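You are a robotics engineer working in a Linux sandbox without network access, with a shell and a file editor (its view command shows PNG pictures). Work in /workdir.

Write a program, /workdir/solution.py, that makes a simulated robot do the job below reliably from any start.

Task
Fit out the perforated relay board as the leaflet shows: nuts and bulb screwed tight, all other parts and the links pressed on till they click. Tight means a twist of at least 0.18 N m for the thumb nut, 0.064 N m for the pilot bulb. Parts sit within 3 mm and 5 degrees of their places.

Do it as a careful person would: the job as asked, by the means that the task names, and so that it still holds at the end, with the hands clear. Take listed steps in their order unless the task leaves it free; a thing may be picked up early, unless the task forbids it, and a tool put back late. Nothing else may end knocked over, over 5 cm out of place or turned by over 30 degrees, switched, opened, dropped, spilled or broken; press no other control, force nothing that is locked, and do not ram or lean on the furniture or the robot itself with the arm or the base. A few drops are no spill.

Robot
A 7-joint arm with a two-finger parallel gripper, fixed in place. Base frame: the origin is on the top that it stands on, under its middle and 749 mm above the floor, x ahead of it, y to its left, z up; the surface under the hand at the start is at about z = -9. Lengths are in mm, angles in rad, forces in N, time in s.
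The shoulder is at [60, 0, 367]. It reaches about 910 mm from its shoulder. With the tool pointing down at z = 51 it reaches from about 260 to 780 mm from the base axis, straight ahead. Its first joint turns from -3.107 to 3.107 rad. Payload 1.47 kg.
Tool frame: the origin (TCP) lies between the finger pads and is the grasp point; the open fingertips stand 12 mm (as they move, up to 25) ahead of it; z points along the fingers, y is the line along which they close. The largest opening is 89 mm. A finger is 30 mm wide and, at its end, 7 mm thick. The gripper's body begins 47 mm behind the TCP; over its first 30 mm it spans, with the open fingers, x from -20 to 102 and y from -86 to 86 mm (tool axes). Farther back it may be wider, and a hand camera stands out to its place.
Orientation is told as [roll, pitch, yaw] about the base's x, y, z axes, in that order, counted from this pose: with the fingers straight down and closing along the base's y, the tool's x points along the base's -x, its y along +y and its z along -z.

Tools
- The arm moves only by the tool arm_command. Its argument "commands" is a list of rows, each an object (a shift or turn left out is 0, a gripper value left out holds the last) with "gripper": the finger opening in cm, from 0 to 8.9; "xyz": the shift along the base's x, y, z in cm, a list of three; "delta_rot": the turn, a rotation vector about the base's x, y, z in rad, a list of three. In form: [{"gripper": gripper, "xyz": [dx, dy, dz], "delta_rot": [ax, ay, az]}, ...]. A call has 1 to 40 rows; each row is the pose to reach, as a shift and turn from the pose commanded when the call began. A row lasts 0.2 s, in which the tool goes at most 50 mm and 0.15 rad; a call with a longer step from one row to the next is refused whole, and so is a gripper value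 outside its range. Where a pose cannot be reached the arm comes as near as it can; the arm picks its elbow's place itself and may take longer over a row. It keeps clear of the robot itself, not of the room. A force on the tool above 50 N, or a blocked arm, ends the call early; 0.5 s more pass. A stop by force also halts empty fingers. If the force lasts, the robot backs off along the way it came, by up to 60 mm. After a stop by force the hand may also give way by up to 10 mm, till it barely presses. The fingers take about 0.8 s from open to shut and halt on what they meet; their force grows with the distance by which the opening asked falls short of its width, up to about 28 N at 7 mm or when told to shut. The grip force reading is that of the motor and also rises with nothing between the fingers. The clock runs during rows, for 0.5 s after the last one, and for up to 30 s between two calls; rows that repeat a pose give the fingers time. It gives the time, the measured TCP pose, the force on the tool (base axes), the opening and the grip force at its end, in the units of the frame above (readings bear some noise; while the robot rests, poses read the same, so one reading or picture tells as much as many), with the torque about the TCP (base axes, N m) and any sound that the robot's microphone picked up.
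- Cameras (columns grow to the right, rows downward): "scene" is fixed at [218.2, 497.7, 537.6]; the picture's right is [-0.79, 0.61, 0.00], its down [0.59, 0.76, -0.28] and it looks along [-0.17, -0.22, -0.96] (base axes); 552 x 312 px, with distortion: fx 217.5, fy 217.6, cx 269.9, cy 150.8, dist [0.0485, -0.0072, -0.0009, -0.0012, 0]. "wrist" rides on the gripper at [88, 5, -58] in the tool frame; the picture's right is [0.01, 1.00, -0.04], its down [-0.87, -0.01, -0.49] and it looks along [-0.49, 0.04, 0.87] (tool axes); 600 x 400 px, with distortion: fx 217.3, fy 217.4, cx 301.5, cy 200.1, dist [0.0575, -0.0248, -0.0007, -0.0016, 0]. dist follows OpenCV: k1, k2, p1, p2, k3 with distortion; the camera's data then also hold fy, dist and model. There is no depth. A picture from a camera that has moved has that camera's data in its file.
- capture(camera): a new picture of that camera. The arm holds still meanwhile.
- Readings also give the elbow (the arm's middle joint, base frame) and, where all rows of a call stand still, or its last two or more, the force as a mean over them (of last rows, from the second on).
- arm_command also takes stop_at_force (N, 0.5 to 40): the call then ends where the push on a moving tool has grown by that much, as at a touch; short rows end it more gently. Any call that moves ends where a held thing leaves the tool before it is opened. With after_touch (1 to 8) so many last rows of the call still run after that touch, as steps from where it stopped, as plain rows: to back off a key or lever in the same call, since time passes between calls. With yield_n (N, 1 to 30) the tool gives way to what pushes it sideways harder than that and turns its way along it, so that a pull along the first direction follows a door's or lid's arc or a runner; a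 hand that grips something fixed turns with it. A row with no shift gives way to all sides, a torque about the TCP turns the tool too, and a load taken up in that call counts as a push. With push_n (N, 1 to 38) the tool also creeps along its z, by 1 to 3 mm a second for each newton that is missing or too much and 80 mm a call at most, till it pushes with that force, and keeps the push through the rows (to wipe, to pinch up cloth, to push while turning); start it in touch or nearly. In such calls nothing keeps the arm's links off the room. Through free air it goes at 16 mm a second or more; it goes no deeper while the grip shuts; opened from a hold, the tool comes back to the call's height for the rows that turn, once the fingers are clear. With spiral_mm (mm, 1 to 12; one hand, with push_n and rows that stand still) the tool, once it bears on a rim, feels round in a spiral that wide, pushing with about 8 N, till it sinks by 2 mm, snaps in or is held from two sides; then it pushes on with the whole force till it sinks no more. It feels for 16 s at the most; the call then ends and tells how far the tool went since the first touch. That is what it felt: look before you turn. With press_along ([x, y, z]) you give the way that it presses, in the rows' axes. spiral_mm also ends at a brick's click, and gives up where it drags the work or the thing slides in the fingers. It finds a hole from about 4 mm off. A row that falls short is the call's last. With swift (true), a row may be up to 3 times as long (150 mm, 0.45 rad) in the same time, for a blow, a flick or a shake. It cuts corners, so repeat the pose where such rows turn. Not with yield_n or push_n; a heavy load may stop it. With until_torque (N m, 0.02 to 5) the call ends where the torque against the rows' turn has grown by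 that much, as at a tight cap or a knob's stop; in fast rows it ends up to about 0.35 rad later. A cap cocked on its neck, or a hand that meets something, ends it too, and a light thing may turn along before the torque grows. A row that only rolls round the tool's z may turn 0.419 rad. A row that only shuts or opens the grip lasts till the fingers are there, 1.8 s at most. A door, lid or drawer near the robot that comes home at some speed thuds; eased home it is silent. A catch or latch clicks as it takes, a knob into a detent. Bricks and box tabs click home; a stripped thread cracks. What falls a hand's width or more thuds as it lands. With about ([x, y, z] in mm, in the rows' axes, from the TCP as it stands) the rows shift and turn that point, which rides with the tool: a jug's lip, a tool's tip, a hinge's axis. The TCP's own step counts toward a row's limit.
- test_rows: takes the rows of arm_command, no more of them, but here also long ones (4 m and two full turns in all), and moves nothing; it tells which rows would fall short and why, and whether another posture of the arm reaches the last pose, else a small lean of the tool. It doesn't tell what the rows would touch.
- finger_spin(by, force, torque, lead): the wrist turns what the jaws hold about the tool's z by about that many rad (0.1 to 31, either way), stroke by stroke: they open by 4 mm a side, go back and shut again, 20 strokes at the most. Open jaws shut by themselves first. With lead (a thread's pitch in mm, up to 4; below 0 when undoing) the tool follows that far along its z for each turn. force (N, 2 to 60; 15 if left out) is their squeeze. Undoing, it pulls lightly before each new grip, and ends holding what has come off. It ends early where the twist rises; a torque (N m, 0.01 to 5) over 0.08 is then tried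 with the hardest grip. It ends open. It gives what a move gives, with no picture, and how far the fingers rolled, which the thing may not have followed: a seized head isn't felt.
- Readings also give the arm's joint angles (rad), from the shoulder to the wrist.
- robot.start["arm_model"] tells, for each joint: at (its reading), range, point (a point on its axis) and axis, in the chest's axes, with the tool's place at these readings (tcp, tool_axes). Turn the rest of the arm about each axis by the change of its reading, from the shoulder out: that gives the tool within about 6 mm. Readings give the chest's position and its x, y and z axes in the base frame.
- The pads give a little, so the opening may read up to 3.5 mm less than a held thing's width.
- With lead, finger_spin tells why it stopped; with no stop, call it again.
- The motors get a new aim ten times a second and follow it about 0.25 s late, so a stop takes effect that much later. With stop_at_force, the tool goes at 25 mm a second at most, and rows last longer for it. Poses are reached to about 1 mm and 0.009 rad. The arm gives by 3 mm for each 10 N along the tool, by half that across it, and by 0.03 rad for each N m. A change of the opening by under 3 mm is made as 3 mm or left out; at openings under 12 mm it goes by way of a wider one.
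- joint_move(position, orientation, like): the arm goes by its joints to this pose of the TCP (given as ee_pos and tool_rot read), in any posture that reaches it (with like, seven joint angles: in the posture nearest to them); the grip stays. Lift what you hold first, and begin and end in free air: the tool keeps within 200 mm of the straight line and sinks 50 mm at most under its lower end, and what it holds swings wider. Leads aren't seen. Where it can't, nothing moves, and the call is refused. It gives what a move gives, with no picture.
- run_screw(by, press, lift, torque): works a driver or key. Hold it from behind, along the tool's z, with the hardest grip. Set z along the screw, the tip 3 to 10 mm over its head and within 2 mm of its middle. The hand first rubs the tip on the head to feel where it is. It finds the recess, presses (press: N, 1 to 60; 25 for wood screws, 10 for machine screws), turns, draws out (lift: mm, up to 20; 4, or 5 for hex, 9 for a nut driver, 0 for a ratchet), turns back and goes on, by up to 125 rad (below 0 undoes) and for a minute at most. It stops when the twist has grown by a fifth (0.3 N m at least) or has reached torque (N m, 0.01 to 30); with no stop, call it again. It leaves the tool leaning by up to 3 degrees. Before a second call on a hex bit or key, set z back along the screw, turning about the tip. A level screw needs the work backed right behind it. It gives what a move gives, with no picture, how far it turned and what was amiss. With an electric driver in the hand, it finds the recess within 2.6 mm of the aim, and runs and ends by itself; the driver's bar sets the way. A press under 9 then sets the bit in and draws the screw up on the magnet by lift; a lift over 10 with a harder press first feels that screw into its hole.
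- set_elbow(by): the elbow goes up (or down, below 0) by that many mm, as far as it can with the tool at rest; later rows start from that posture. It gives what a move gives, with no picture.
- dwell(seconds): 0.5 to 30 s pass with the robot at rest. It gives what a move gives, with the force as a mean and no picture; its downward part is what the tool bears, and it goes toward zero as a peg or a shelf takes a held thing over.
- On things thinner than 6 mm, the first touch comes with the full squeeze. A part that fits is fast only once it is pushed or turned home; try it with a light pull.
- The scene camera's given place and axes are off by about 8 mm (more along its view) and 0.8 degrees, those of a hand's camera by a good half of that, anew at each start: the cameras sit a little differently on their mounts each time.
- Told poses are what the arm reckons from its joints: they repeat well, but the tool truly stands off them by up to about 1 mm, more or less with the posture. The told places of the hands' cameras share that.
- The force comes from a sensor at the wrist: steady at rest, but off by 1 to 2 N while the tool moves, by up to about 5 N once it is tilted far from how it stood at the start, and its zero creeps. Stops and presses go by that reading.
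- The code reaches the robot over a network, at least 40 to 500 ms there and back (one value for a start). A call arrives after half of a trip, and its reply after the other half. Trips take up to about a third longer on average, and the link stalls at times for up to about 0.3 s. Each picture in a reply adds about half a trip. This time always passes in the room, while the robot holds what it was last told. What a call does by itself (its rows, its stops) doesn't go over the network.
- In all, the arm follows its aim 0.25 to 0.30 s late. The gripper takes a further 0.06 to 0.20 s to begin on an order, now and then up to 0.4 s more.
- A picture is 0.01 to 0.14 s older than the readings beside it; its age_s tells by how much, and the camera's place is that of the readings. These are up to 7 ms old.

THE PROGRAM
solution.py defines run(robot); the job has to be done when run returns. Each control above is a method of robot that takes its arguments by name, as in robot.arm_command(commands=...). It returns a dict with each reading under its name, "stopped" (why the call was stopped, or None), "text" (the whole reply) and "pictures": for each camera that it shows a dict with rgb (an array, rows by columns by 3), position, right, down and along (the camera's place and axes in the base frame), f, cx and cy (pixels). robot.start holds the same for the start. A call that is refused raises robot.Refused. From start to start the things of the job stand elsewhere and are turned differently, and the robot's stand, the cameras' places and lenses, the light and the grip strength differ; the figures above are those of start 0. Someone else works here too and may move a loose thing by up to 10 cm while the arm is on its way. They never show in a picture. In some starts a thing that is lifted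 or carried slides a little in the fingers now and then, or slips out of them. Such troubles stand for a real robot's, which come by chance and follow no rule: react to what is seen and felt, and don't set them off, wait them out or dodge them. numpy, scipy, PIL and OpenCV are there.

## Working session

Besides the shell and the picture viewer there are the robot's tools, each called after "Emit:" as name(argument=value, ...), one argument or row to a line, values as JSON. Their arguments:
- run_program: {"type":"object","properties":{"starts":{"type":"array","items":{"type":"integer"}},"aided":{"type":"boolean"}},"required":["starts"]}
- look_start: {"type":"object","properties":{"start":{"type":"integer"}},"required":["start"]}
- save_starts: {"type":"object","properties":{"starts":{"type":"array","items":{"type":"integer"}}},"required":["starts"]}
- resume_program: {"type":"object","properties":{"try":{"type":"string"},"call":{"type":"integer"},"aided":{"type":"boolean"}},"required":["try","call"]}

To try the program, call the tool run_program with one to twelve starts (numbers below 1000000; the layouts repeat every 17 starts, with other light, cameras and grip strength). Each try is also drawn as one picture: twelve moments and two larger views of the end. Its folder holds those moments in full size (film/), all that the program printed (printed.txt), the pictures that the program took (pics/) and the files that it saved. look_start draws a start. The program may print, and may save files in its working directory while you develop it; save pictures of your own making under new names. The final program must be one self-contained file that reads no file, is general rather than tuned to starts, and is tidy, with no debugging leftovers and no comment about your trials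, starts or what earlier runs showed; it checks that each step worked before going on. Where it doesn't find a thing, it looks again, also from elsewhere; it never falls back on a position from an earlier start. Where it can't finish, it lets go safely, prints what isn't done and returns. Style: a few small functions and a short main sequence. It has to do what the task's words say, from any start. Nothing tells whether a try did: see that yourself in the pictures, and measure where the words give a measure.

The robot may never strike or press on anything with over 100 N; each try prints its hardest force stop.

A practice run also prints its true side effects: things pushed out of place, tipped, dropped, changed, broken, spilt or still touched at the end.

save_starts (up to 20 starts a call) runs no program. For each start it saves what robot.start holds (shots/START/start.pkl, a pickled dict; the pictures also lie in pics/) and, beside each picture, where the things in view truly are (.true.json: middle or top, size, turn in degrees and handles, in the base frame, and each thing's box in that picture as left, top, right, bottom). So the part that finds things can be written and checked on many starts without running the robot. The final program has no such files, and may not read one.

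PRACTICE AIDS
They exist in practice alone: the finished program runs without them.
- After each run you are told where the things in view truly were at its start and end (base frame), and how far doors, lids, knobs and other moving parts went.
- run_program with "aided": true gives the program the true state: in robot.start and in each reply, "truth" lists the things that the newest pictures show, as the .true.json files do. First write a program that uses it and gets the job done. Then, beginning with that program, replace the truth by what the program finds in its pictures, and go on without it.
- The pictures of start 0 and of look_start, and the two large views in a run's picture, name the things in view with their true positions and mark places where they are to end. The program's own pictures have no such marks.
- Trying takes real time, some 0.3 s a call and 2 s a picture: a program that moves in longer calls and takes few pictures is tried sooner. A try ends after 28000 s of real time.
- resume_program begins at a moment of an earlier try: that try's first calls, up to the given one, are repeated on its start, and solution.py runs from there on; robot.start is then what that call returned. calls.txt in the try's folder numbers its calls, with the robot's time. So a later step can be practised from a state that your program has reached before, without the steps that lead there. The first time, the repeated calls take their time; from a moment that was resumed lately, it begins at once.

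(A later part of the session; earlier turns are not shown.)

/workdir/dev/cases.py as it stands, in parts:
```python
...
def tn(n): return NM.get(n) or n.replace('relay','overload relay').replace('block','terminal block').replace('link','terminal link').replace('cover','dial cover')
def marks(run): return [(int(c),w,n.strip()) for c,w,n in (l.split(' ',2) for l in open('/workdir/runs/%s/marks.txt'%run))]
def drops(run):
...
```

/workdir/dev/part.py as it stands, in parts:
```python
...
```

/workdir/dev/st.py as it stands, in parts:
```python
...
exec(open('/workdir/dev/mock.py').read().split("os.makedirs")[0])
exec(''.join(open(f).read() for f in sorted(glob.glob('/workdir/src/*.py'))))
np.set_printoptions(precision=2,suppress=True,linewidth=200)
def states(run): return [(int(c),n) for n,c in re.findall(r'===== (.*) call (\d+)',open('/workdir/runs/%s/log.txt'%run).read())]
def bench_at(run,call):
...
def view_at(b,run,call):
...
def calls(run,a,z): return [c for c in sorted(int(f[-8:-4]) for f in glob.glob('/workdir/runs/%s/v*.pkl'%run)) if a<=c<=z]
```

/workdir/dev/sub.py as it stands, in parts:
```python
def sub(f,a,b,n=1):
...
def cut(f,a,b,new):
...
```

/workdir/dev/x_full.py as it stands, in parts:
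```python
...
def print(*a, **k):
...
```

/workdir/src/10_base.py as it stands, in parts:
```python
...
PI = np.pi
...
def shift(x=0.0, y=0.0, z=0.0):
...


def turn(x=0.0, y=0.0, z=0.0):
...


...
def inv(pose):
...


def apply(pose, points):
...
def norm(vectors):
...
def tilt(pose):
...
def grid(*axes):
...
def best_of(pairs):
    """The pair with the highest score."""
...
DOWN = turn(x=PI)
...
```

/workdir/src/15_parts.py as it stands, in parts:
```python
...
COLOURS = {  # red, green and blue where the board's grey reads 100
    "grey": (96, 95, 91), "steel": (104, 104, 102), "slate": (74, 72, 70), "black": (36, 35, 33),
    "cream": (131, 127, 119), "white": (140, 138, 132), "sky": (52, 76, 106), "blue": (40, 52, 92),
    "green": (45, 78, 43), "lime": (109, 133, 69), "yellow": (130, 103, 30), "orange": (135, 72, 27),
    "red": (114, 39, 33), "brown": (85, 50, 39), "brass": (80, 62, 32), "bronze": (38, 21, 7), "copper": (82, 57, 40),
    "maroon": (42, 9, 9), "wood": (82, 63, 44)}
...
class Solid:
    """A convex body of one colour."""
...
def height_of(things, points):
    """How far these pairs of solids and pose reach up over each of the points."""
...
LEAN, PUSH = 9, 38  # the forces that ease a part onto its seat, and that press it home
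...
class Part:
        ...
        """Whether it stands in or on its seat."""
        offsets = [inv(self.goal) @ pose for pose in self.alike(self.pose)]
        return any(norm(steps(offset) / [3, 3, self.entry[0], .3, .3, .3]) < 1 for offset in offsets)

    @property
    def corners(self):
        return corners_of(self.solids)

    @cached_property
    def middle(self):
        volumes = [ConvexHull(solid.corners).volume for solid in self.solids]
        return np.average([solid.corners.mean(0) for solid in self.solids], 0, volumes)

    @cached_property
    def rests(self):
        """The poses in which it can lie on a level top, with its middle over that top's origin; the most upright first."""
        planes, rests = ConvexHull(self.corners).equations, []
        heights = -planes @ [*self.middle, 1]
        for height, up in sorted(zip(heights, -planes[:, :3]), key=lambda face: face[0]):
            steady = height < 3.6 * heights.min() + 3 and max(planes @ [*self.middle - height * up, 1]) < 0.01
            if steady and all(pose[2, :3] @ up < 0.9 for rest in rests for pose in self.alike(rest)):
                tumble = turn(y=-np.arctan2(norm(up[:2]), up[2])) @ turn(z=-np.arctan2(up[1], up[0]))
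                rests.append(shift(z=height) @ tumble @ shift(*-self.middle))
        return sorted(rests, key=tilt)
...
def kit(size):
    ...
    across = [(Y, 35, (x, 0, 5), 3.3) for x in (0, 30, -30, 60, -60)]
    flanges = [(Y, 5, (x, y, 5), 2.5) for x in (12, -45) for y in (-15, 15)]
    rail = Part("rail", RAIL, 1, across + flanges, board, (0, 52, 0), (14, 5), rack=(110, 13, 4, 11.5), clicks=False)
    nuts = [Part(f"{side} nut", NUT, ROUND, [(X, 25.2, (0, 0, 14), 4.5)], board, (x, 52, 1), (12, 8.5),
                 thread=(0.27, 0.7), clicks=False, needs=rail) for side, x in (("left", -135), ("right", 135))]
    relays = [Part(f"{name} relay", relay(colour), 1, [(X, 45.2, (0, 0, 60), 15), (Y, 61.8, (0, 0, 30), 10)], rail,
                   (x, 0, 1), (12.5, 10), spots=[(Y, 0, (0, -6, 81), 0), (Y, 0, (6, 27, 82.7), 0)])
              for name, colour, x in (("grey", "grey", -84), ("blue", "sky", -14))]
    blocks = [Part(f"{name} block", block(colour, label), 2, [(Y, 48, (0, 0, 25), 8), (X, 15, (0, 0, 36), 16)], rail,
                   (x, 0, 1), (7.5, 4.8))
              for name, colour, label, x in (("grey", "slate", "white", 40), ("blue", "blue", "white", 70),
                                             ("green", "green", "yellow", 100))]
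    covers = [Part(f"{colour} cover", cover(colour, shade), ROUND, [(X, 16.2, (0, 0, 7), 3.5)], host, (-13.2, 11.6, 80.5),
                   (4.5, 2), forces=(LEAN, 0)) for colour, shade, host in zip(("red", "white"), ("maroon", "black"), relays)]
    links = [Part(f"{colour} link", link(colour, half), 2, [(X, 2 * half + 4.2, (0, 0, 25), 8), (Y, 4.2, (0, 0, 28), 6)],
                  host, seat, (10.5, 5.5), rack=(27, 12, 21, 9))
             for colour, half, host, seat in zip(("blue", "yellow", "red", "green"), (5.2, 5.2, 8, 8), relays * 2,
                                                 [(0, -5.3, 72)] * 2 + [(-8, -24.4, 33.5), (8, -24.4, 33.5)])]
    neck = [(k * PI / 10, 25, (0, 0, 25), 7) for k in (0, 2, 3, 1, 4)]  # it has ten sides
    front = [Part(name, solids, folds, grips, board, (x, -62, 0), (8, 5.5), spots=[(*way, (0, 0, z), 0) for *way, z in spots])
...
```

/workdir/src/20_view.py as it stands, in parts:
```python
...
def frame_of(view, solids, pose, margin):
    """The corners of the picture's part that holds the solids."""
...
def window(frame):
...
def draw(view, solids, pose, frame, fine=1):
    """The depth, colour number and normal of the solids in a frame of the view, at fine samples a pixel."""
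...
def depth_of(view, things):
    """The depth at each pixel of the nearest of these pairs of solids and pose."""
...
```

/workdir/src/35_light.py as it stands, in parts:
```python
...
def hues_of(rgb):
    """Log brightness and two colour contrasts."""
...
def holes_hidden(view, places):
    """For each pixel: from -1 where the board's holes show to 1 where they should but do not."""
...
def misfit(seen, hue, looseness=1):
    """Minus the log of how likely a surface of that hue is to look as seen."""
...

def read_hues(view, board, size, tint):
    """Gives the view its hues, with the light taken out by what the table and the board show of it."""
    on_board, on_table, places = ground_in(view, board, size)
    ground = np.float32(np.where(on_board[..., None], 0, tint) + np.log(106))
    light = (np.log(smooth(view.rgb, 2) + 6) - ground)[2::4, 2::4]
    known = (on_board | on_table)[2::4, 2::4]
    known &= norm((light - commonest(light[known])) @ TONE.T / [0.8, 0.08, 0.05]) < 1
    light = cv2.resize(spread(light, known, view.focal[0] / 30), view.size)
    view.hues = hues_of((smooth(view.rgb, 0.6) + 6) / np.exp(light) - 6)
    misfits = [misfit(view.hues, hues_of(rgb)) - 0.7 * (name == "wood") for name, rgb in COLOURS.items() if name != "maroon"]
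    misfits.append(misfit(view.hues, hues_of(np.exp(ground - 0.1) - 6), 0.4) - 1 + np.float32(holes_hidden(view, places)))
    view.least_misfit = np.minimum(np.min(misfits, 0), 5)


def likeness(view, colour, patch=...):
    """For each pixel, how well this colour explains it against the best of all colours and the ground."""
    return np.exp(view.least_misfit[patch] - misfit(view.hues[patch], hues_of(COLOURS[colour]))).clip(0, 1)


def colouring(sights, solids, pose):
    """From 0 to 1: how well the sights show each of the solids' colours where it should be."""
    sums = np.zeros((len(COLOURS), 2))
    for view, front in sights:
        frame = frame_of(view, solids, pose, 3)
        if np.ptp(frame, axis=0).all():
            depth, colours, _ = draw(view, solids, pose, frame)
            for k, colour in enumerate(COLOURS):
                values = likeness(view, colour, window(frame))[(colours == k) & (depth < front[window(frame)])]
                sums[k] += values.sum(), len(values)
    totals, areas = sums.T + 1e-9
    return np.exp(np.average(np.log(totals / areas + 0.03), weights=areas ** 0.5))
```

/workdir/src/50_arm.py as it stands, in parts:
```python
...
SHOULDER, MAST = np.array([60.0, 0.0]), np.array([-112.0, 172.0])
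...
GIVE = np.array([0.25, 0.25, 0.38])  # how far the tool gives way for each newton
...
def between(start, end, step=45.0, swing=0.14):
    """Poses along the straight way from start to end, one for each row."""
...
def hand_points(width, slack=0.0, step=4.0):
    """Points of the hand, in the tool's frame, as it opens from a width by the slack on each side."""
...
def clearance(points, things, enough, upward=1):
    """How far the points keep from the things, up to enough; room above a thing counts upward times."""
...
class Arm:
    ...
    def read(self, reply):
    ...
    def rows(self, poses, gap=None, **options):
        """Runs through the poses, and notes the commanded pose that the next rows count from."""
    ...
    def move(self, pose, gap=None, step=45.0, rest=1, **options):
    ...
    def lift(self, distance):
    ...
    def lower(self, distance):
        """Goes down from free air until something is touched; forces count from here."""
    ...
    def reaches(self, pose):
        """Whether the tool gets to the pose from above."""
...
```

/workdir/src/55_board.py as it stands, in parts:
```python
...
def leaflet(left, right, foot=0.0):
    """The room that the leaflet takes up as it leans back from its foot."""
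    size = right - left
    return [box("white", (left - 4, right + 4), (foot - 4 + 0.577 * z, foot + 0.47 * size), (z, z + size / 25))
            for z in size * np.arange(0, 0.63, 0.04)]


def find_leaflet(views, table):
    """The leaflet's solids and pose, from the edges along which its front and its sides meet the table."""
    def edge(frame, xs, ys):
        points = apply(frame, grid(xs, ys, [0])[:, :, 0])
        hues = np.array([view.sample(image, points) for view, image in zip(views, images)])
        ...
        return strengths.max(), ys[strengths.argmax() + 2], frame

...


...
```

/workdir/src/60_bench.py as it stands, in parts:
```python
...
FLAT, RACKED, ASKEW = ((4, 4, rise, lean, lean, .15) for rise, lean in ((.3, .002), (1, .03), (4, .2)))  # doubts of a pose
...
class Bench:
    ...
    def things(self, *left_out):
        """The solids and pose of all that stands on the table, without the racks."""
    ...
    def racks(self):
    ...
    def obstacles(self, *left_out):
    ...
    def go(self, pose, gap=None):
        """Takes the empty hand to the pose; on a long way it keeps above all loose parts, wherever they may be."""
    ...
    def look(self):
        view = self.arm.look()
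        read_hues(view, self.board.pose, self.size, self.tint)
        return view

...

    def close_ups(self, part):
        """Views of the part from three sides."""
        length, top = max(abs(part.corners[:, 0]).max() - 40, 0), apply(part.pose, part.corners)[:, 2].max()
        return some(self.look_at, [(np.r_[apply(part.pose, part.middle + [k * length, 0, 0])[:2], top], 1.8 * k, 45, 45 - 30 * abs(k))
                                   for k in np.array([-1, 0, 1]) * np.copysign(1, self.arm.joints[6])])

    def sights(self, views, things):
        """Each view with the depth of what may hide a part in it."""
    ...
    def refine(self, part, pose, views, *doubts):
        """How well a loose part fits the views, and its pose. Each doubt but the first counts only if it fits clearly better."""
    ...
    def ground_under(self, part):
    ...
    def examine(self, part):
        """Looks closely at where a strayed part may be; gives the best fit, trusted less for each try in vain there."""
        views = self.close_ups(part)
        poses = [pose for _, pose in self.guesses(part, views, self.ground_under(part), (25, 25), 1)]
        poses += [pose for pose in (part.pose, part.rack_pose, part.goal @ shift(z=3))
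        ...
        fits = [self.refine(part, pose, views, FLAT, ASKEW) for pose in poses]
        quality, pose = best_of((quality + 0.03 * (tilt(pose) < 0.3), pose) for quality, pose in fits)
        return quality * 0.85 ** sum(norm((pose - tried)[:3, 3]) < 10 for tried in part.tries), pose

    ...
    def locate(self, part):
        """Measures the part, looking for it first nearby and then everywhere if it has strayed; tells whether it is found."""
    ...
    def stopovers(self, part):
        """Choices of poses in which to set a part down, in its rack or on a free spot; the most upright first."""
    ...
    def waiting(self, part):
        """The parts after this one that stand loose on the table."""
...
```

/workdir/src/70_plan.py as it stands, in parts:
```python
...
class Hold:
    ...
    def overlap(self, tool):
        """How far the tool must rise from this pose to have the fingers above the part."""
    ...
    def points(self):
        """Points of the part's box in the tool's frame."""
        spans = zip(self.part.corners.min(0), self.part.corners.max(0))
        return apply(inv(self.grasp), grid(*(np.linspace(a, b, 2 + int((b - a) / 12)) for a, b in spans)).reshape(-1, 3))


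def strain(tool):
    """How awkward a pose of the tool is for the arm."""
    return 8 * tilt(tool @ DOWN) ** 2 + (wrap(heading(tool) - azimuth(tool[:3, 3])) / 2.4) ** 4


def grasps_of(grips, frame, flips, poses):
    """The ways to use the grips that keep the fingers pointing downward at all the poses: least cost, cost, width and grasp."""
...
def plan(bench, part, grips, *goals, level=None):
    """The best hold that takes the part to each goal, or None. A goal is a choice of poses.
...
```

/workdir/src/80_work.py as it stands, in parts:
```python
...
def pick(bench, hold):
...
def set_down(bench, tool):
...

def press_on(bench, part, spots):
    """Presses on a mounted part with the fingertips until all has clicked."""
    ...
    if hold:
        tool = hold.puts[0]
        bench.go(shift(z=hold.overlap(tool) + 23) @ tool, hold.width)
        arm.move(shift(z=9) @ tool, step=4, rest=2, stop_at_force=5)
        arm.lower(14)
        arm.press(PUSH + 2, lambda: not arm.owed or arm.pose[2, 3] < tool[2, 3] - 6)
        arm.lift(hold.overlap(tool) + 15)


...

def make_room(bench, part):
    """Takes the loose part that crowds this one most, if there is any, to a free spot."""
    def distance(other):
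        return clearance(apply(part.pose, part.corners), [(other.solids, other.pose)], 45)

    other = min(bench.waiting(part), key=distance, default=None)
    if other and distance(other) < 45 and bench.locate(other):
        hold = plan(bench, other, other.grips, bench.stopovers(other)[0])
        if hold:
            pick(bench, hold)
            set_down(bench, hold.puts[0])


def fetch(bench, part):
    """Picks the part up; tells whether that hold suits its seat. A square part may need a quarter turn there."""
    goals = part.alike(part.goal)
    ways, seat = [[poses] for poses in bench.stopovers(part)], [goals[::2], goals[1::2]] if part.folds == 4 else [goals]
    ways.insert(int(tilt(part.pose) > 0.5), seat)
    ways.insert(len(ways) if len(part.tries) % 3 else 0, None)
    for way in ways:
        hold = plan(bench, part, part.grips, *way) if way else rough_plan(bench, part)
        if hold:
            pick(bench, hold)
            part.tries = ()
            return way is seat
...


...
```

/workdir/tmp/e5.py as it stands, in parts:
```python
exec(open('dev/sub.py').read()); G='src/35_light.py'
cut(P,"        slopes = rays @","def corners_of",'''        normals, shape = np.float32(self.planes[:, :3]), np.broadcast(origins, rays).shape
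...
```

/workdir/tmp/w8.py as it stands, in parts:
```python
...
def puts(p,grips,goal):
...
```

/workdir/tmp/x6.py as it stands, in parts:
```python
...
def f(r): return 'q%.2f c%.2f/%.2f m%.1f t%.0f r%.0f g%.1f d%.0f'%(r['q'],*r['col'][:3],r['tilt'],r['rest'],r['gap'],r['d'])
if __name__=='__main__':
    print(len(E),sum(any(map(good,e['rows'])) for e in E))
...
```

```bash
cd /workdir && export OMP_NUM_THREADS=1 OPENBLAS_NUM_THREADS=1; cat dev/sub.py; cat tmp/y2.py | head -40; cat tmp/t24.py; cat dev/hook.py | cut -c1-220 | head -70
```

```text
def sub(f,a,b,n=1):
    s=open(f).read(); assert s.count(a)>=1,(f,a); open(f,'w').write(s.replace(a,b) if n==0 else s.replace(a,b,n))
def cut(f,a,b,new):
    "replace from a up to (not including) b; b None = to the end"
    s=open(f).read(); i=s.index(a); j=len(s) if b is None else s.index(b,i+1); open(f,'w').write(s[:i]+new+s[j:])
P,A,B,L,W,F,V,M,D=('src/%s.py'%n for n in '15_parts 50_arm 60_bench 70_plan 80_work 37_find 20_view 30_fit 55_board'.split())
exec(open('/workdir/dev/st.py').read())
runs=sorted(d.split('/')[-1] for d in glob.glob('/workdir/runs/02[234]_start*'))
for run in runs[int(sys.argv[1])::2]:
    st=sorted(glob.glob('/workdir/runs/%s/state*.pkl'%run))
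    if not st: continue
    b=bench_at(run,int(st[0][-8:-4])); cs=calls(run,0,200)[8:27]; errs={}
    for c in cs:
        v=view_at(b,run,c); (_,front),=b.sights([v],b.things()+b.racks())
        for p in b.parts:
            if norm((v.pose-p.pose)[:2,3])>170: continue
            frame=frame_of(v,p.solids,p.pose,3)
            if not np.ptp(frame,axis=0).all(): continue
            depth,colours,_=draw(v,p.solids,p.pose,frame)
            for k,colour in enumerate(COLOURS):
                m=ndimage.binary_erosion((colours==k)&(depth<front[window(frame)]+1))
                if m.sum()>30: errs.setdefault(colour,[]).append(np.median(v.hues[window(frame)][m],0)-hues_of(COLOURS[colour]))
    e={k:np.median(x,0) for k,x in errs.items()}
    print(run[9:],b.tint,'all',np.median(list(e.values()),0),' '.join('%s %.2f'%(k[:3],e[k][0]) for k in ('slate','grey','steel','cream','sky','blue','green','black','orange') if k in e),flush=True)
# offline survey on a full run's views
exec(open('/workdir/dev/off.py').read())
NM={'rail':'mounting rail','left nut':'thumb nut','right nut':'thumb nut','breaker':'safety breaker','switch':'surface switch','lampholder':'batten lampholder','bulb':'pilot bulb'}
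def tn(n): return NM.get(n) or n.replace('relay','overload relay').replace('block','terminal block').replace('link','terminal link').replace('cover','dial cover')
_s=search; SC=[]
def search(*a):
    for r in _s(*a): SC.append(r[0]); yield r
for run in sys.argv[1:]:
    fs=sorted(glob.glob(f'runs/{run}/state*.pkl'))
    st=pickle.load(open(fs[0],'rb')); b=Bench(None,st['board'],st['size'],st['tint'])
    allv=sorted(glob.glob(f'runs/{run}/v*.pkl')); V=[loadv(f) for f in allv if f[-8:]<=fs[0][-8:]][-17:]
    T=[t for f in allv for t in pickle.load(open(f,'rb'))['truth'] or []]
    for v in V: read_hues(v,b.board.pose,b.size,b.tint)
    b.overview=lambda:V; t0=time.time(); SC.clear(); b.survey(); out=[]
    for part in b.parts:
        e=min([norm((t['centre']-apply(part.pose,(part.corners.min(0)+part.corners.max(0))/2))[:2]) for t in T if t['name']==tn(part.name)],default=-1)
        out.append('%.0f'%e)
    print(run,'%.0fs'%(time.time()-t0),' '.join(out),np.sort(SC[-24:])[::-1][:4],flush=True)

# ---- dev hooks
import pickle as _pk, time as _tm, os as _os
np.set_printoptions(precision=2, suppress=True, linewidth=220)
_T0 = _tm.time(); TRUTH = {}; _N = [0]
_call = Arm.call
def _note(r):
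    for t in r.get("truth") or []:
        n = t["name"]
        if n == "thumb nut":
            old = [k for k in TRUTH if k.startswith(n)]
            near = [k for k in old if norm(np.subtract(TRUTH[k]["centre"], t["centre"])) < 15]
            n = near[0] if near else n + " %d" % len(old)
        TRUTH[n] = t
_SKIP = ("time_s", "ee_pos", "tool_rot", "wrist_force", "ft_torque", "finger_gap", "finger_force", "joint angles", "elbow", "chest position", "chest axes", "joints allow a turn about the tool's z of")
def _logged(self, control, **a):
    try:
        r = _call(self, control, **a)
    except Exception as e:
        dbg("REFUSED", control, e); raise
    _N[0] += 1
    extra = [l for l in r["text"].split("\n") if l.split(":")[0] not in _SKIP]
    b = " ".join("%s=%s" % (k, v if isinstance(v, (str, bool)) else np.round(v, 2)) if k != "commands" else "n%d %s %s g%s" % (len(v), np.round(np.array(v[-1].get("xyz", 0)) * 10, 1), np.round(v[-1].get("delta_rot", 0), 
    with open("log.txt", "a") as f:
        if "ee_pos" in r:
            print(_N[0], "%.0f" % (_tm.time() - _T0), r["time_s"], control[:7], " ".join(b.split()), "->", *(str(x).replace(",", "") for x in (r["ee_pos"], r["tool_rot"], "F", r["wrist_force"], r["ft_torque"], "g", r["fi
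        else:
            print(_N[0], control, " ; ".join(extra)[:300] if control != "capture" else "", file=f)
    if control == "capture" and a["camera"] == "wrist":
        p = dict(r["pictures"]["wrist"]); p["rgb"] = cv2.imencode(".png", p["rgb"])[1]
        _pk.dump(dict(picture=p, tool=self.pose, gap=self.gap, mount=self.mount, truth=r.get("truth")), open("v%04d.pkl" % _N[0], "wb"))
        _note(r)
    return r
Arm.call = _logged
def dbg(*a):
    with open("log.txt", "a") as f:
        print("   #", *a, file=f)
```

```bash
cd /workdir && export OMP_NUM_THREADS=1 OPENBLAS_NUM_THREADS=1; cat > tmp/z4.py <<'E'
exec(open('/workdir/dev/st.py').read())
runs=sorted(d.split('/')[-1] for d in glob.glob('/workdir/runs/02[56]_start*')); ALL={}
for run in runs[int(sys.argv[1])::3]:
    st=sorted(glob.glob('/workdir/runs/%s/state*.pkl'%run))
    b=bench_at(run,int(st[0][-8:-4])); cs=calls(run,0,200)[8:27]; errs={}
    for c in cs:
        v=view_at(b,run,c); (_,front),=b.sights([v],b.things()+b.racks())
        for p in b.parts:
            if norm((v.pose-p.pose)[:2,3])>200: continue
            frame=frame_of(v,p.solids,p.pose,3)
            if not np.ptp(frame,axis=0).all(): continue
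            depth,colours,n=draw(v,p.solids,p.pose,frame); up=n@p.pose[2,:3]
            for k,colour in enumerate(COLOURS):
              for j,sel in enumerate((up>.8,up<.5)):
                m=ndimage.binary_erosion((colours==k)&(depth<front[window(frame)]+1)&sel)
                if m.sum()>20: errs.setdefault((colour,j),[]).append(np.median(v.hues[window(frame)][m],0)[0]-hues_of(COLOURS[colour])[0])
    for k,x in errs.items(): ALL.setdefault(k,[]).append(np.median(x))
for c in COLOURS: print(c,*('%.2f±%.2f'%(np.mean(ALL[c,j]),np.std(ALL[c,j])) if (c,j) in ALL else '-' for j in (0,1)),end=' | ')
print()
E
(python3 tmp/z4.py 0 & python3 tmp/z4.py 1; wait)
```

```text
grey -0.02±0.10 -0.17±0.11 | steel -0.05±0.07 -0.22±0.10 | slate 0.34±0.11 -0.08±0.11 | black 0.08±0.12 -0.40±0.10 | cream 0.11±0.07 -0.47±0.09 | white 0.06±0.08 -0.95±0.32 | sky -0.05±0.17 -0.19±0.13 | blue 0.05±0.10 -0.27±0.12 | green 0.12±0.09 -0.19±0.11 | lime 0.01±0.07 -0.48±0.27 | yellow 0.18±0.13 -0.43±0.20 | orange 0.06±0.09 -0.05±0.12 | red 0.14±0.08 -0.48±0.14 | brown -0.01±0.08 -0.45±0.09 | brass -0.31±0.16 - | bronze -0.11±0.20 - | copper 0.20±0.15 -0.15±0.00 | maroon - - | wood - - | 
grey 0.03±0.06 -0.08±0.18 | steel -0.01±0.10 -0.20±0.12 | slate 0.31±0.08 -0.13±0.13 | black 0.12±0.07 -0.29±0.05 | cream 0.19±0.09 -0.38±0.12 | white 0.10±0.09 -0.76±0.34 | sky 0.07±0.08 -0.00±0.13 | blue 0.09±0.10 -0.27±0.11 | green 0.16±0.07 -0.19±0.09 | lime 0.10±0.11 -0.22±0.03 | yellow 0.21±0.07 -0.19±0.15 | orange 0.11±0.05 -0.02±0.11 | red 0.16±0.11 -0.26±0.09 | brown 0.07±0.09 -0.41±0.12 | brass -0.07±0.16 - | bronze 0.12±0.15 - | copper 0.23±0.05 0.12±0.19 | maroon - - | wood - - | 
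```

```bash
cd /workdir && export OMP_NUM_THREADS=1 OPENBLAS_NUM_THREADS=1
sed -i "s#glob.glob('/workdir/src/\*.py')#glob.glob('/workdir/'+os.environ.get('SRC','src')+'/*.py')#" dev/st.py
cat > tmp/z5.py <<'E'
exec(open('/workdir/dev/st.py').read())
NM={'rail':'mounting rail','left nut':'thumb nut','right nut':'thumb nut','breaker':'safety breaker','switch':'surface switch','lampholder':'batten lampholder','bulb':'pilot bulb'}
def tn(n): return NM.get(n) or n.replace('relay','overload relay').replace('block','terminal block').replace('link','terminal link').replace('cover','dial cover')
def cases():
    for run in sorted(d.split('/')[-1] for d in glob.glob('/workdir/runs/02[23456]_start*')):
        f='/workdir/runs/%s/marks.txt'%run
        if not os.path.exists(f): continue
        cnt={}; marks=[l.strip().split(' ',2) for l in open(f)]
        for (c,k,name),nx in zip(marks,marks[1:]):
            if k!='examine' or run[:3]=='022' and 'grey' not in name: continue
            cnt[name]=cnt.get(name,0)+1
            if cnt[name]<=3: yield run,int(c),name,calls(run,int(c)+1,int(nx[0]))[:3]
def truth_err(b,p,pose,views,run,call):
    T=[t for v in views for t in v.truth or [] if t['name']==tn(p.name)]
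    c=apply(pose,(p.corners.min(0)+p.corners.max(0))/2)
    return min([(norm(t['centre']-c),abs(t.get('tilt',0)-np.degrees(tilt(pose)))) for t in T],default=(-1,-1))
if __name__=='__main__':
    out={}
    for run,call,name,cs in list(cases())[int(sys.argv[2])::2]:
        if not cs: continue
        b=bench_at(run,call); p=b.by[name]; p.tries=(); views=[view_at(b,run,c) for c in cs]; b.close_ups=lambda part:views
        q,pose=b.examine(p); out[run,call,name]=q,pose,truth_err(b,p,pose,views,run,call),truth_err(b,p,p.pose,views,run,call)[0],colouring(b.sights(views,b.things(p)+b.racks()),p.solids,pose)
    pickle.dump(out,open('/workdir/tmp/%s%s.pkl'%tuple(sys.argv[1:3]),'wb')); print(len(out))
E
(SRC=old/src_026 python3 tmp/z5.py exA 0 & SRC=old/src_026 python3 tmp/z5.py exA 1; wait) 2>&1 | tail
```

```text
Still running in the background as job /tmp/bash_jobs.1000/abbfc218dbc9 (pid 15208).
```

```bash
cd /workdir && export OMP_NUM_THREADS=1 OPENBLAS_NUM_THREADS=1; cat > tmp/z6.py <<'E'
exec(open('/workdir/dev/st.py').read())
b=bench_at('026_start128',394); p=b.by['grey relay']
L=inv(b.leaflet[1])@p.pose; print(L.round(2)); c=apply(L,p.corners); print(c.min(0),c.max(0), b.leaflet[0][0].corners.min(0), b.leaflet[0][0].corners.max(0), norm(p.pose[:2,3]-SHOULDER))
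E
python3 tmp/z6.py; python3 tmp/m2.py 026_start128:384,388,390,393
```

```text
[[  -0.09   -0.31   -0.95 -146.01]
 [   0.27    0.91   -0.33  157.42]
 [   0.96   -0.29   -0.     30.4 ]
 [   0.      0.      0.      1.  ]]
[-236.01  109.91   -0.22] [-134.4   191.17   60.84] [-243.  173.    0.] [165. 365.  16.] 439.71434424652983
```

View /workdir/tmp/a.png

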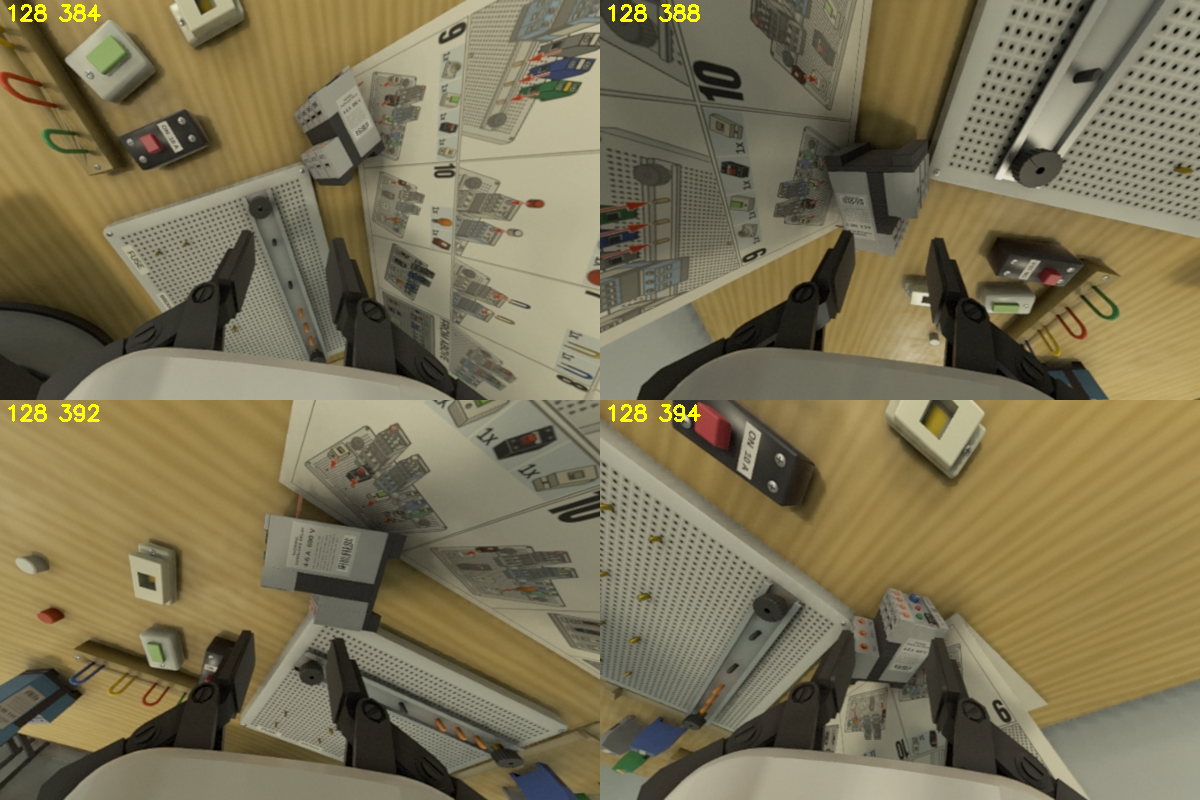

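```bash
cd /workdir && export OMP_NUM_THREADS=1 OPENBLAS_NUM_THREADS=1; cat > tmp/e1.py <<'E'
exec(open('dev/sub.py').read()); G='src/35_light.py'
cut(D,'    size = right - left\n','\n\ndef find_leaflet','''    size = right - left
    levels = [list(product((left - 4, right + 4), (foot - 4 + 0.577 * z, foot + 0.47 * size), [z]))
              for z in np.linspace(0, 0.64 * size, 17)]
    return [Solid("white", pair) for pair in zip(levels, levels[1:])]
''')
sub(P,'"slate": (74','"shadow": (74'); sub(P,'("grey", "slate", "white", 40), ("blue", "blue", "white", 70),\n                                             ("green", "green", "yellow", 100))]','("grey", "white", 40), ("blue", "white", 70), ("green", "yellow", 100))]')
sub(P,'for name, colour, label, x in','for colour, label, x in'); sub(P,'f"{name} block"','f"{colour} block"')
sub(G,'''def likeness(view, colour, patch=...):
    """For each pixel, how well this colour explains it against the best of all colours and the ground."""
    return np.exp(view.least_misfit[patch] - misfit(view.hues[patch], hues_of(COLOURS[colour]))).clip(0, 1)''','''def likeness(view, colour, patch=..., shade=0):
    """For each pixel, how well this colour explains it against the best of all colours and the ground."""
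    return np.exp(view.least_misfit[patch] - misfit(view.hues[patch], hues_of(COLOURS[colour]) - shade)).clip(0, 1)''')
sub(G,'''            depth, colours, _ = draw(view, solids, pose, frame)
''','''            depth, colours, normals = draw(view, solids, pose, frame)
            shade = (0.8 - normals @ pose[2, :3, None]) * [0.35, 0, 0]  # steep faces get less light
''')
sub(G,'likeness(view, colour, window(frame))','likeness(view, colour, window(frame), shade)')
sub(G,'def read_hues(view, board, size, tint):\n    """Gives the view its hues, with the light taken out by what the table and the board show of it."""','def read_hues(view, board, size, tint, fitted):\n    """Gives the view its hues, with the light taken out by what the table and the board show of it."""')
sub(G,'''    misfits.append(misfit(view.hues, hues_of(np.exp(ground - 0.1) - 6), 0.4) - 1 + np.float32(holes_hidden(view, places)))''','''    hidden = np.float32(holes_hidden(view, places)) * np.isinf(depth_of(view, fitted))
    misfits.append(misfit(view.hues, hues_of(np.exp(ground - 0.1) - 6), 0.4) - 1 + hidden)''')
sub(B,'''        view = self.arm.look()
        read_hues(view, self.board.pose, self.size, self.tint)''','''        view, rail = self.arm.look(), self.parts[0]
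        read_hues(view, self.board.pose, self.size, self.tint, [(rail.solids, rail.pose)] * rail.done)''')
sub('dev/st.py','read_hues(v,b.board.pose,b.size,b.tint)','read_hues(*(v,b.board.pose,b.size,b.tint,[(b.parts[0].solids,b.parts[0].pose)]*bool(b.parts[0].done))[:read_hues.__code__.co_argcount])')
E
python3 tmp/e1.py; cat >> tmp/z6.py <<'E'
c0=b.leaflet[0][0].corners; b.leaflet=leaflet(c0[:,0].min()+4,c0[:,0].max()-4,c0[:,1].min()+4),b.leaflet[1]
for w in b.stopovers(p):
    h=plan(b,p,p.grips,w); print(h and (h.width,np.degrees(tilt(h.take@DOWN)),np.degrees(tilt(h.puts[0]@DOWN)),h.slack))
E
python3 tmp/z6.py | tail -8
```

```text
 [   0.      0.      0.      1.  ]]
[-236.01  109.91   -0.22] [-134.4   191.17   60.84] [-243.  173.    0.] [165. 365.  16.] 439.71434424652983
None
None
None
None
None
None
```

```bash
cd /workdir && export OMP_NUM_THREADS=1 OPENBLAS_NUM_THREADS=1; cat >> tmp/z6.py <<'E'
print('--'); n=0
for least,cost,width,grasp in sorted(grasps_of(p.grips,np.eye(4),(0,PI),([p.pose],)),key=lambda w:w[0]):
    t=p.pose@grasp; own=clearance(hand_points(width+4)-[0,0,4],[(p.solids,inv(grasp))],1.5)
    if cost<.45 or 1.05<cost<1.15:
        n+=1
        if n%4==0 and n<60: print('%.2f w%d lean%d own%.1f'%(cost,width,np.degrees(tilt(t@DOWN)),own),[(k,round(c,1)) for k,th in enumerate(b.obstacles(p)) if (c:=clearance(apply(t,hand_points(width,2.5)),[th],5,4))<5],b.arm.reaches(t))
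E
python3 tmp/z6.py | sed -n '/--/,$p'
```

```text
--
0.40 w61 lean17 own1.5 [(3, 0)] True
0.40 w61 lean20 own1.5 [(3, 0)] True
1.10 w61 lean16 own1.5 [(3, 0)] True
0.40 w61 lean24 own1.5 [(3, 0)] True
1.10 w61 lean17 own1.5 [(3, 0)] True
1.10 w61 lean20 own1.5 [(3, 0)] True
0.40 w61 lean28 own1.5 [(3, 0)] True
1.10 w61 lean24 own1.5 [(3, 0)] True
1.10 w61 lean28 own1.5 [(3, 0)] True
0.40 w61 lean33 own1.5 [(3, 0)] True
1.10 w61 lean33 own1.5 [(3, 0)] True
0.40 w61 lean39 own1.5 [(3, 0)] True
1.10 w61 lean39 own1.5 [(3, 0)] True
0.40 w61 lean44 own0.3 [(3, 0)] True
```

```bash
cd /workdir && export OMP_NUM_THREADS=1 OPENBLAS_NUM_THREADS=1; cat > tmp/e2.py <<'E'
exec(open('dev/sub.py').read())
sub(P,'''    @cached_property
    def middle(self):''','''    @cached_property
    def bulk(self):
        """Points all through the box round it."""
        spans = zip(self.corners.min(0), self.corners.max(0))
        return grid(*(np.linspace(a, b, 2 + int((b - a) / 12)) for a, b in spans)).reshape(-1, 3)

    @cached_property
    def middle(self):''')
cut(L,'        spans = zip(self.part.corners','\n\ndef strain','        return apply(inv(self.grasp), self.part.bulk)\n')
open(L,'a').write('''

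def drag_plan(bench, part):
    """The best way to draw the part toward open ground with the fingertips on its top, or None."""
    def hindrance(way):
        points = [bulk + share * (way + (bulk - middle) * [0.8, 0.8, 0]) for share in (0.25, 0.5, 1)]
        return np.minimum(height_of(things, np.array(points)), 30).sum()

    middle, bulk, things = apply(part.pose, part.middle), apply(part.pose, part.bulk), bench.obstacles(part)
    top = height_of([(part.solids, part.pose)], middle + grid(range(-12, 13, 2), range(-12, 13, 2), [0])).max()
    spots = [(k * PI / 8, 0, (0, 0, top), 0) for k in range(8)]
    ways = sorted((apply(turn(z=k * PI / 12), (40, 0, 0)) for k in range(24)), key=hindrance)
    return plan(bench, part, spots, shift(*ways[len(part.tries) - 1]) @ [part.pose], level=shift(*middle))
''')
sub(W,'''def press_on(bench, part, spots):''','''def touch(bench, hold, tool):
    """Brings the fingertips down on a part."""
    bench.go(shift(z=hold.overlap(tool) + 23) @ tool, hold.width)
    bench.arm.move(shift(z=9) @ tool, step=4, rest=2, stop_at_force=5)
    bench.arm.lower(14)


def press_on(bench, part, spots):''')
sub(W,'''        bench.go(shift(z=hold.overlap(tool) + 23) @ tool, hold.width)
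        arm.move(shift(z=9) @ tool, step=4, rest=2, stop_at_force=5)
        arm.lower(14)
''','''        touch(bench, hold, tool)
''')
cut(W,'def make_room','def fetch','''def make_room(bench, part):
    """Takes the loose part that crowds this one most to a free spot; tells whether there was such a part."""
    def distance(other):
        return clearance(apply(part.pose, part.corners), [(other.solids, other.pose)], 45)

    other = min(bench.waiting(part), key=distance, default=None)
    hold = other and distance(other) < 45 and bench.locate(other) and plan(bench, other, other.grips, bench.stopovers(other)[0])
    if hold:
        pick(bench, hold)
        set_down(bench, hold.puts[0])
    return bool(hold)


def drag(bench, part):
    """Draws the part out of a narrow place."""
    arm, hold = bench.arm, drag_plan(bench, part)
    if hold:
        touch(bench, hold, hold.take)
        start = shift(z=-GIVE[2] * LEAN) @ arm.aim
        arm.rows([start] * 2 + between(start, hold.puts[0] @ inv(hold.take) @ start, 4), stop_at_force=25)
        arm.lift(hold.overlap(hold.take) + 20)


''')
sub(W,'''    make_room(bench, part)
    raise''','''    if not make_room(bench, part):
        drag(bench, part)
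    raise''')
E
python3 tmp/e2.py; python3 tmp/z2.py; cat > tmp/z6.py <<'E'
exec(open('/workdir/dev/st.py').read())
for run,c,name in (('026_start128',394,'grey relay'),('026_start129',0,'yellow link'),('025_start115',0,'green link')):
    c=c or [k for k,n in states(run) if n==name][-1]
    b=bench_at(run,c); p=b.by[name]; p.tries=(1,)
    c0=b.leaflet[0][0].corners; b.leaflet=leaflet(c0[:,0].min()+4,c0[:,0].max()-4,c0[:,1].min()+4),b.leaflet[1]
    t=time.time(); h=drag_plan(b,p); print(run,c,apply(p.pose,p.middle),apply(inv(b.table)@p.pose,p.middle),round(time.time()-t), h and (np.degrees(tilt(h.take@DOWN)),(h.puts[0]-h.take)[:3,3]@b.table[:3,:3]))
E
python3 tmp/z6.py; cat /tmp/bash_jobs.1000/abbfc218dbc9/stdout
```

```text
[{'name': 'grey terminal block', 'centre': [336.0, -394.0, 27.0], 'size': [15.0, 48.0, 45.0], 'yaw': 3.0, 'tilt': 90, 'foot_top_z': [11.0, 42.0]}]
0.74 t90 q0.02 t89 [99.17 29.37 10.35] [99.45 27.79 10.31] -0.0
0.65 t115 q0.05 t115 [111.16  29.07  23.36] [113.3   27.4   24.01] -155.0
0.65 t180 q0.11 t178 [108.92  19.12  18.42] [110.29  24.24  19.55] -93.0
0.64 t90 q-0.01 t89 [102.96  21.27  24.09] [102.14  22.58  24.06] -111.0
0.63 t0 q0.04 t11 [111.11  27.06  26.25] [110.6  26.1  27.3] -163.0
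0.59 t179 q0.03 t179 [85.36 37.7  23.5 ] [83.16 39.99 23.37] 156.0
0.58 t90 q0.03 t89 [81.66 49.8  25.09] [79.66 52.09 25.17] -113.0
0.56 t115 q0.04 t115 [75.66 49.94 28.48] [74.47 54.83 28.28] -71.0
0.52 t0 q0.06 t0 [85.51 43.7  27.25] [86.49 46.1  27.13] -20.0
0.50 t90 q0.02 t89 [69.92 60.1   9.35] [70.25 58.6   9.17] -49.0
026_start128 394 [484.95 138.93  21.6 ] [-185.31  152.55   28.36] 1 (np.float64(0.0), array([ -7.75, -39.24,   0.05]))
026_start129 1039 [130.64 -60.07   0.78] [-250.05 -189.38    1.91] 7 None
025_start115 991 [306.7   89.7   -4.31] [-238.68  -22.94    2.04] 26 NoneTraceback (most recent call last):
  File "/workdir/tmp/z2.py", line 9, in <module>
    ims+=[cv2.cvtColor(np.uint8(255*likeness(v,'slate')),8) for v in views]
                                    ~~~~~~~~^^^^^^^^^^^
  File "<string>", line 575, in likeness
KeyError: 'slate'
```

```bash
cd /workdir && export OMP_NUM_THREADS=1 OPENBLAS_NUM_THREADS=1; python3 dev/part.py 025 -900 "115:green link"; python3 tmp/m2.py 025_start115:992,996,1002,1004
```

```text
15 green link: @776;w21 5 6 o6 s7.0;EVENT left the tool 786;!it has slipped out of the fingers;seated blue relay q0.57 off (0 0.5 -0.3) terr (0.3 0.2 0.2 0.3 0);X q0.80 t90 (-0.1 0.1 -0.7 0.1 90);@814;None;None;None;None;None;!there is no way to hold it;seated blue relay q0.56 off (0 0.3 0) terr (0.2 0.2 0.2 0.3 0);X q0.70 t90 (0.1 0.1 -0.7 -0.1 90);@839;None;None;None;None;None;!there is no way to hold it;seated blue relay q0.56 off (-0.2 0.4 -0.1) terr (0.3 0.2 0.2 0.3 0);X q0.60 t90 (0 0.1 -0.6 -0.1 90);@864;None;None;None;None;None;!there is no way to hold it;seated blue relay q0.57 off (0 0.5 -0.4) terr (0.3 0.1 0.2 0.2 0);X q0.49 t90 (0.1 0.1 -0.7 -0.2 90);X q0.49 t90 (0 0.2 -0.7 0.4 90);@895;None;None;None;None;None;!there is no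 way to hold it;seated blue relay q0.56 off (0.1 0.5 0) terr (0.2 0.1 0.2 0.3 0);X q0.44 t90 (0.1 0.1 -0.6 0 90);X q0.42 t90 (0.1 0.2 -0.7 0.3 90);@927;None;None;None;Non
```

View /workdir/tmp/a.png

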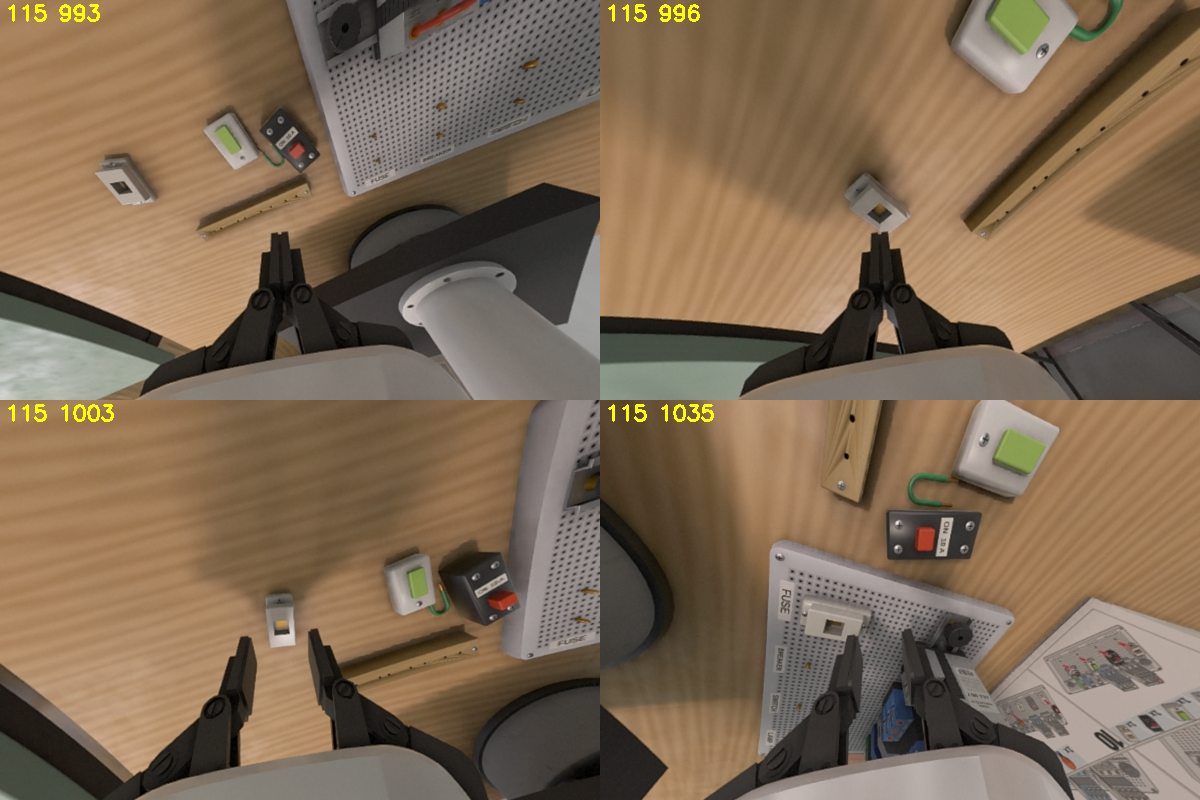

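```bash
cd /workdir && export OMP_NUM_THREADS=1 OPENBLAS_NUM_THREADS=1; cat > tmp/e3.py <<'E'
exec(open('dev/sub.py').read())
sub(L,'''    return plan(bench, part, spots, shift(*ways[len(part.tries) - 1]) @ [part.pose], level=shift(*middle))''',
'''    goal = [shift(*way) @ part.pose for way in ways[len(part.tries) - 1:][:3]]
    return plan(bench, part, spots, goal, level=shift(*middle))''')
sub(B,'def close_ups(self, part):','def close_ups(self, part, rise=0):')
sub(B,'apply(part.pose, part.corners)[:, 2].max()\n        return some','apply(part.pose, part.corners)[:, 2].max() + rise\n        return some')
cut(B,'        views = self.close_ups(part)\n        poses = [pose for _','        quality, pose = best_of((quality + 0.03','''        heights = [np.ptp(apply(pose, part.corners)[:, 2]) for pose in (part.pose, *part.rests)]
        views = self.close_ups(part, max(max(heights) - heights[0] - 12, 0))
        guesses = [pose for _, pose in self.guesses(part, views, self.ground_under(part), (25, 25), 1)]
        known = [pose for pose in (part.pose, part.rack_pose, part.goal @ shift(z=3))
                 if pose is not None and norm((pose - part.pose)[:2, 3]) < 40]
        fits = [self.refine(part, pose, views, FLAT, ASKEW) for pose in guesses + known]
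        for guess, k in product(guesses[:2], (3, 6, 9, 1, 11, 2, 4, 5, 7, 8, 10)):
            if best_of(fits)[0] < 0.35:
                middle = shift(*apply(guess, part.middle))
                fits.append(self.refine(part, middle @ turn(z=k * PI / 6) @ inv(middle) @ guess, views, ASKEW, ASKEW))
''')
E
python3 tmp/e3.py; cat > tmp/z2.py <<'E'
exec(open('/workdir/tmp/z5.py').read().split("if __name__")[0])
for run,call,name,cs in cases():
    if run=='026_start130' and name=='grey block':
        b=bench_at(run,call); p=b.by[name]; p.tries=(); views=[view_at(b,run,c) for c in cs]; b.close_ups=lambda *a:views
        t=time.time(); q,pose=b.examine(p); print(call,q,truth_err(b,p,pose,views,run,call),time.time()-t)
E
sed -i 's/b.close_ups=lambda part:views/b.close_ups=lambda *a:views/' tmp/z5.py; python3 tmp/z2.py; cat /tmp/bash_jobs.1000/abbfc218dbc9/stdout
```

```text
385 0.06405684437694037 (np.float64(37.32604801327413), np.float64(21.71957807018198)) 29.784843921661377
395 0.5195174758242909 (np.float64(0.6795413956091582), np.float64(1.8256284916727168)) 8.375767230987549
401 0.3684795319612684 (np.float64(1.1771781732142081), np.float64(3.0152848456714594)) 11.265710830688477
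92
92
```

```bash
cd /workdir && export OMP_NUM_THREADS=1 OPENBLAS_NUM_THREADS=1; cat > tmp/z7.py <<'E'
import pickle,sys,numpy as np
def load(n): return {**pickle.load(open('/workdir/tmp/ex%s0.pkl'%n,'rb')),**pickle.load(open('/workdir/tmp/ex%s1.pkl'%n,'rb'))}
A,B=map(load,sys.argv[1:3])
def cls(r): return '?' if r[2][0]<0 else 'T' if r[2][0]<5 and r[2][1]<15 else 'F'
for D in (A,B):
    for c in 'TF?': print(c,np.histogram([r[0] for r in D.values() if cls(r)==c],[-9,.2,.28,.35,.42,.5,.6,2])[0],'col',np.percentile([r[4] for r in D.values() if cls(r)==c and r[0]>.2],[10,50,90]).round(2))
for k in sorted(A):
    a,b=A[k],B[k]
    if cls(a)!=cls(b) or cls(b)=='F' and b[0]>.28 or cls(b)=='T' and b[0]<.35 or cls(b)=='F' and 0<b[3]<25: print(k[0][1:3],k[0][9:],k[1],k[2],'%s%.2f %s%.2f e%.0f/%.0f g%.0f'%(cls(a),a[0],cls(b),b[0],*b[2],b[3]))
E
(python3 tmp/z5.py exB 0 & python3 tmp/z5.py exB 1; wait) 2>&1 | tail -3; python3 tmp/z7.py A B
```

```text
Still running in the background as job /tmp/bash_jobs.1000/92223e5ab686 (pid 15359).
```

```bash
cat /tmp/bash_jobs.1000/92223e5ab686/stdout
```

```text
92
92
T [  0   0   0   2   9  13 100] col [0.53 0.72 0.91]
F [34  4  3  6  1  1  0] col [0.31 0.55 0.77]
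? [7 0 0 0 0 0 4] col [0.64 0.79 0.83]
T [ 0  0  0  3 12 17 96] col [0.5  0.66 0.85]
F [32  1  5  5  1  1  0] col [0.29 0.54 0.67]
? [6 1 0 0 0 0 4] col [0.52 0.76 0.79]
22 75 402 grey relay F0.56 F0.56 e14/2 g11
22 75 409 grey relay F0.40 F0.37 e13/3 g16
22 75 645 grey block F0.16 T0.54 e1/4 g8
23 85 143 left nut F0.36 F0.36 e8/5 g10
24 111 143 grey block F0.35 F0.32 e122/179 g134
24 111 152 grey block F0.46 F0.46 e102/8 g104
24 111 160 grey block F0.33 F0.39 e107/89 g104
26 124 871 switch F0.17 F0.17 e13/163 g10
26 125 1527 fuse carrier F0.33 F0.30 e215/15 g217
26 125 1533 fuse carrier F0.24 F0.33 e201/111 g182
26 125 1539 fuse carrier F0.37 F0.33 e195/2 g184
26 126 1053 switch F0.41 F0.41 e5/22 g9
26 128 106 rail F0.36 F0.36 e41/172 g49
26 129 796 yellow link F0.32 F0.32 e11/0 g12
26 130 395 grey block F0.17 T0.52 e1/2 g7
26 130 401 grey block F0.21 T0.37 e1/3 g36
26 131 527 green block F0.19 T0.47 e1/3 g25
```

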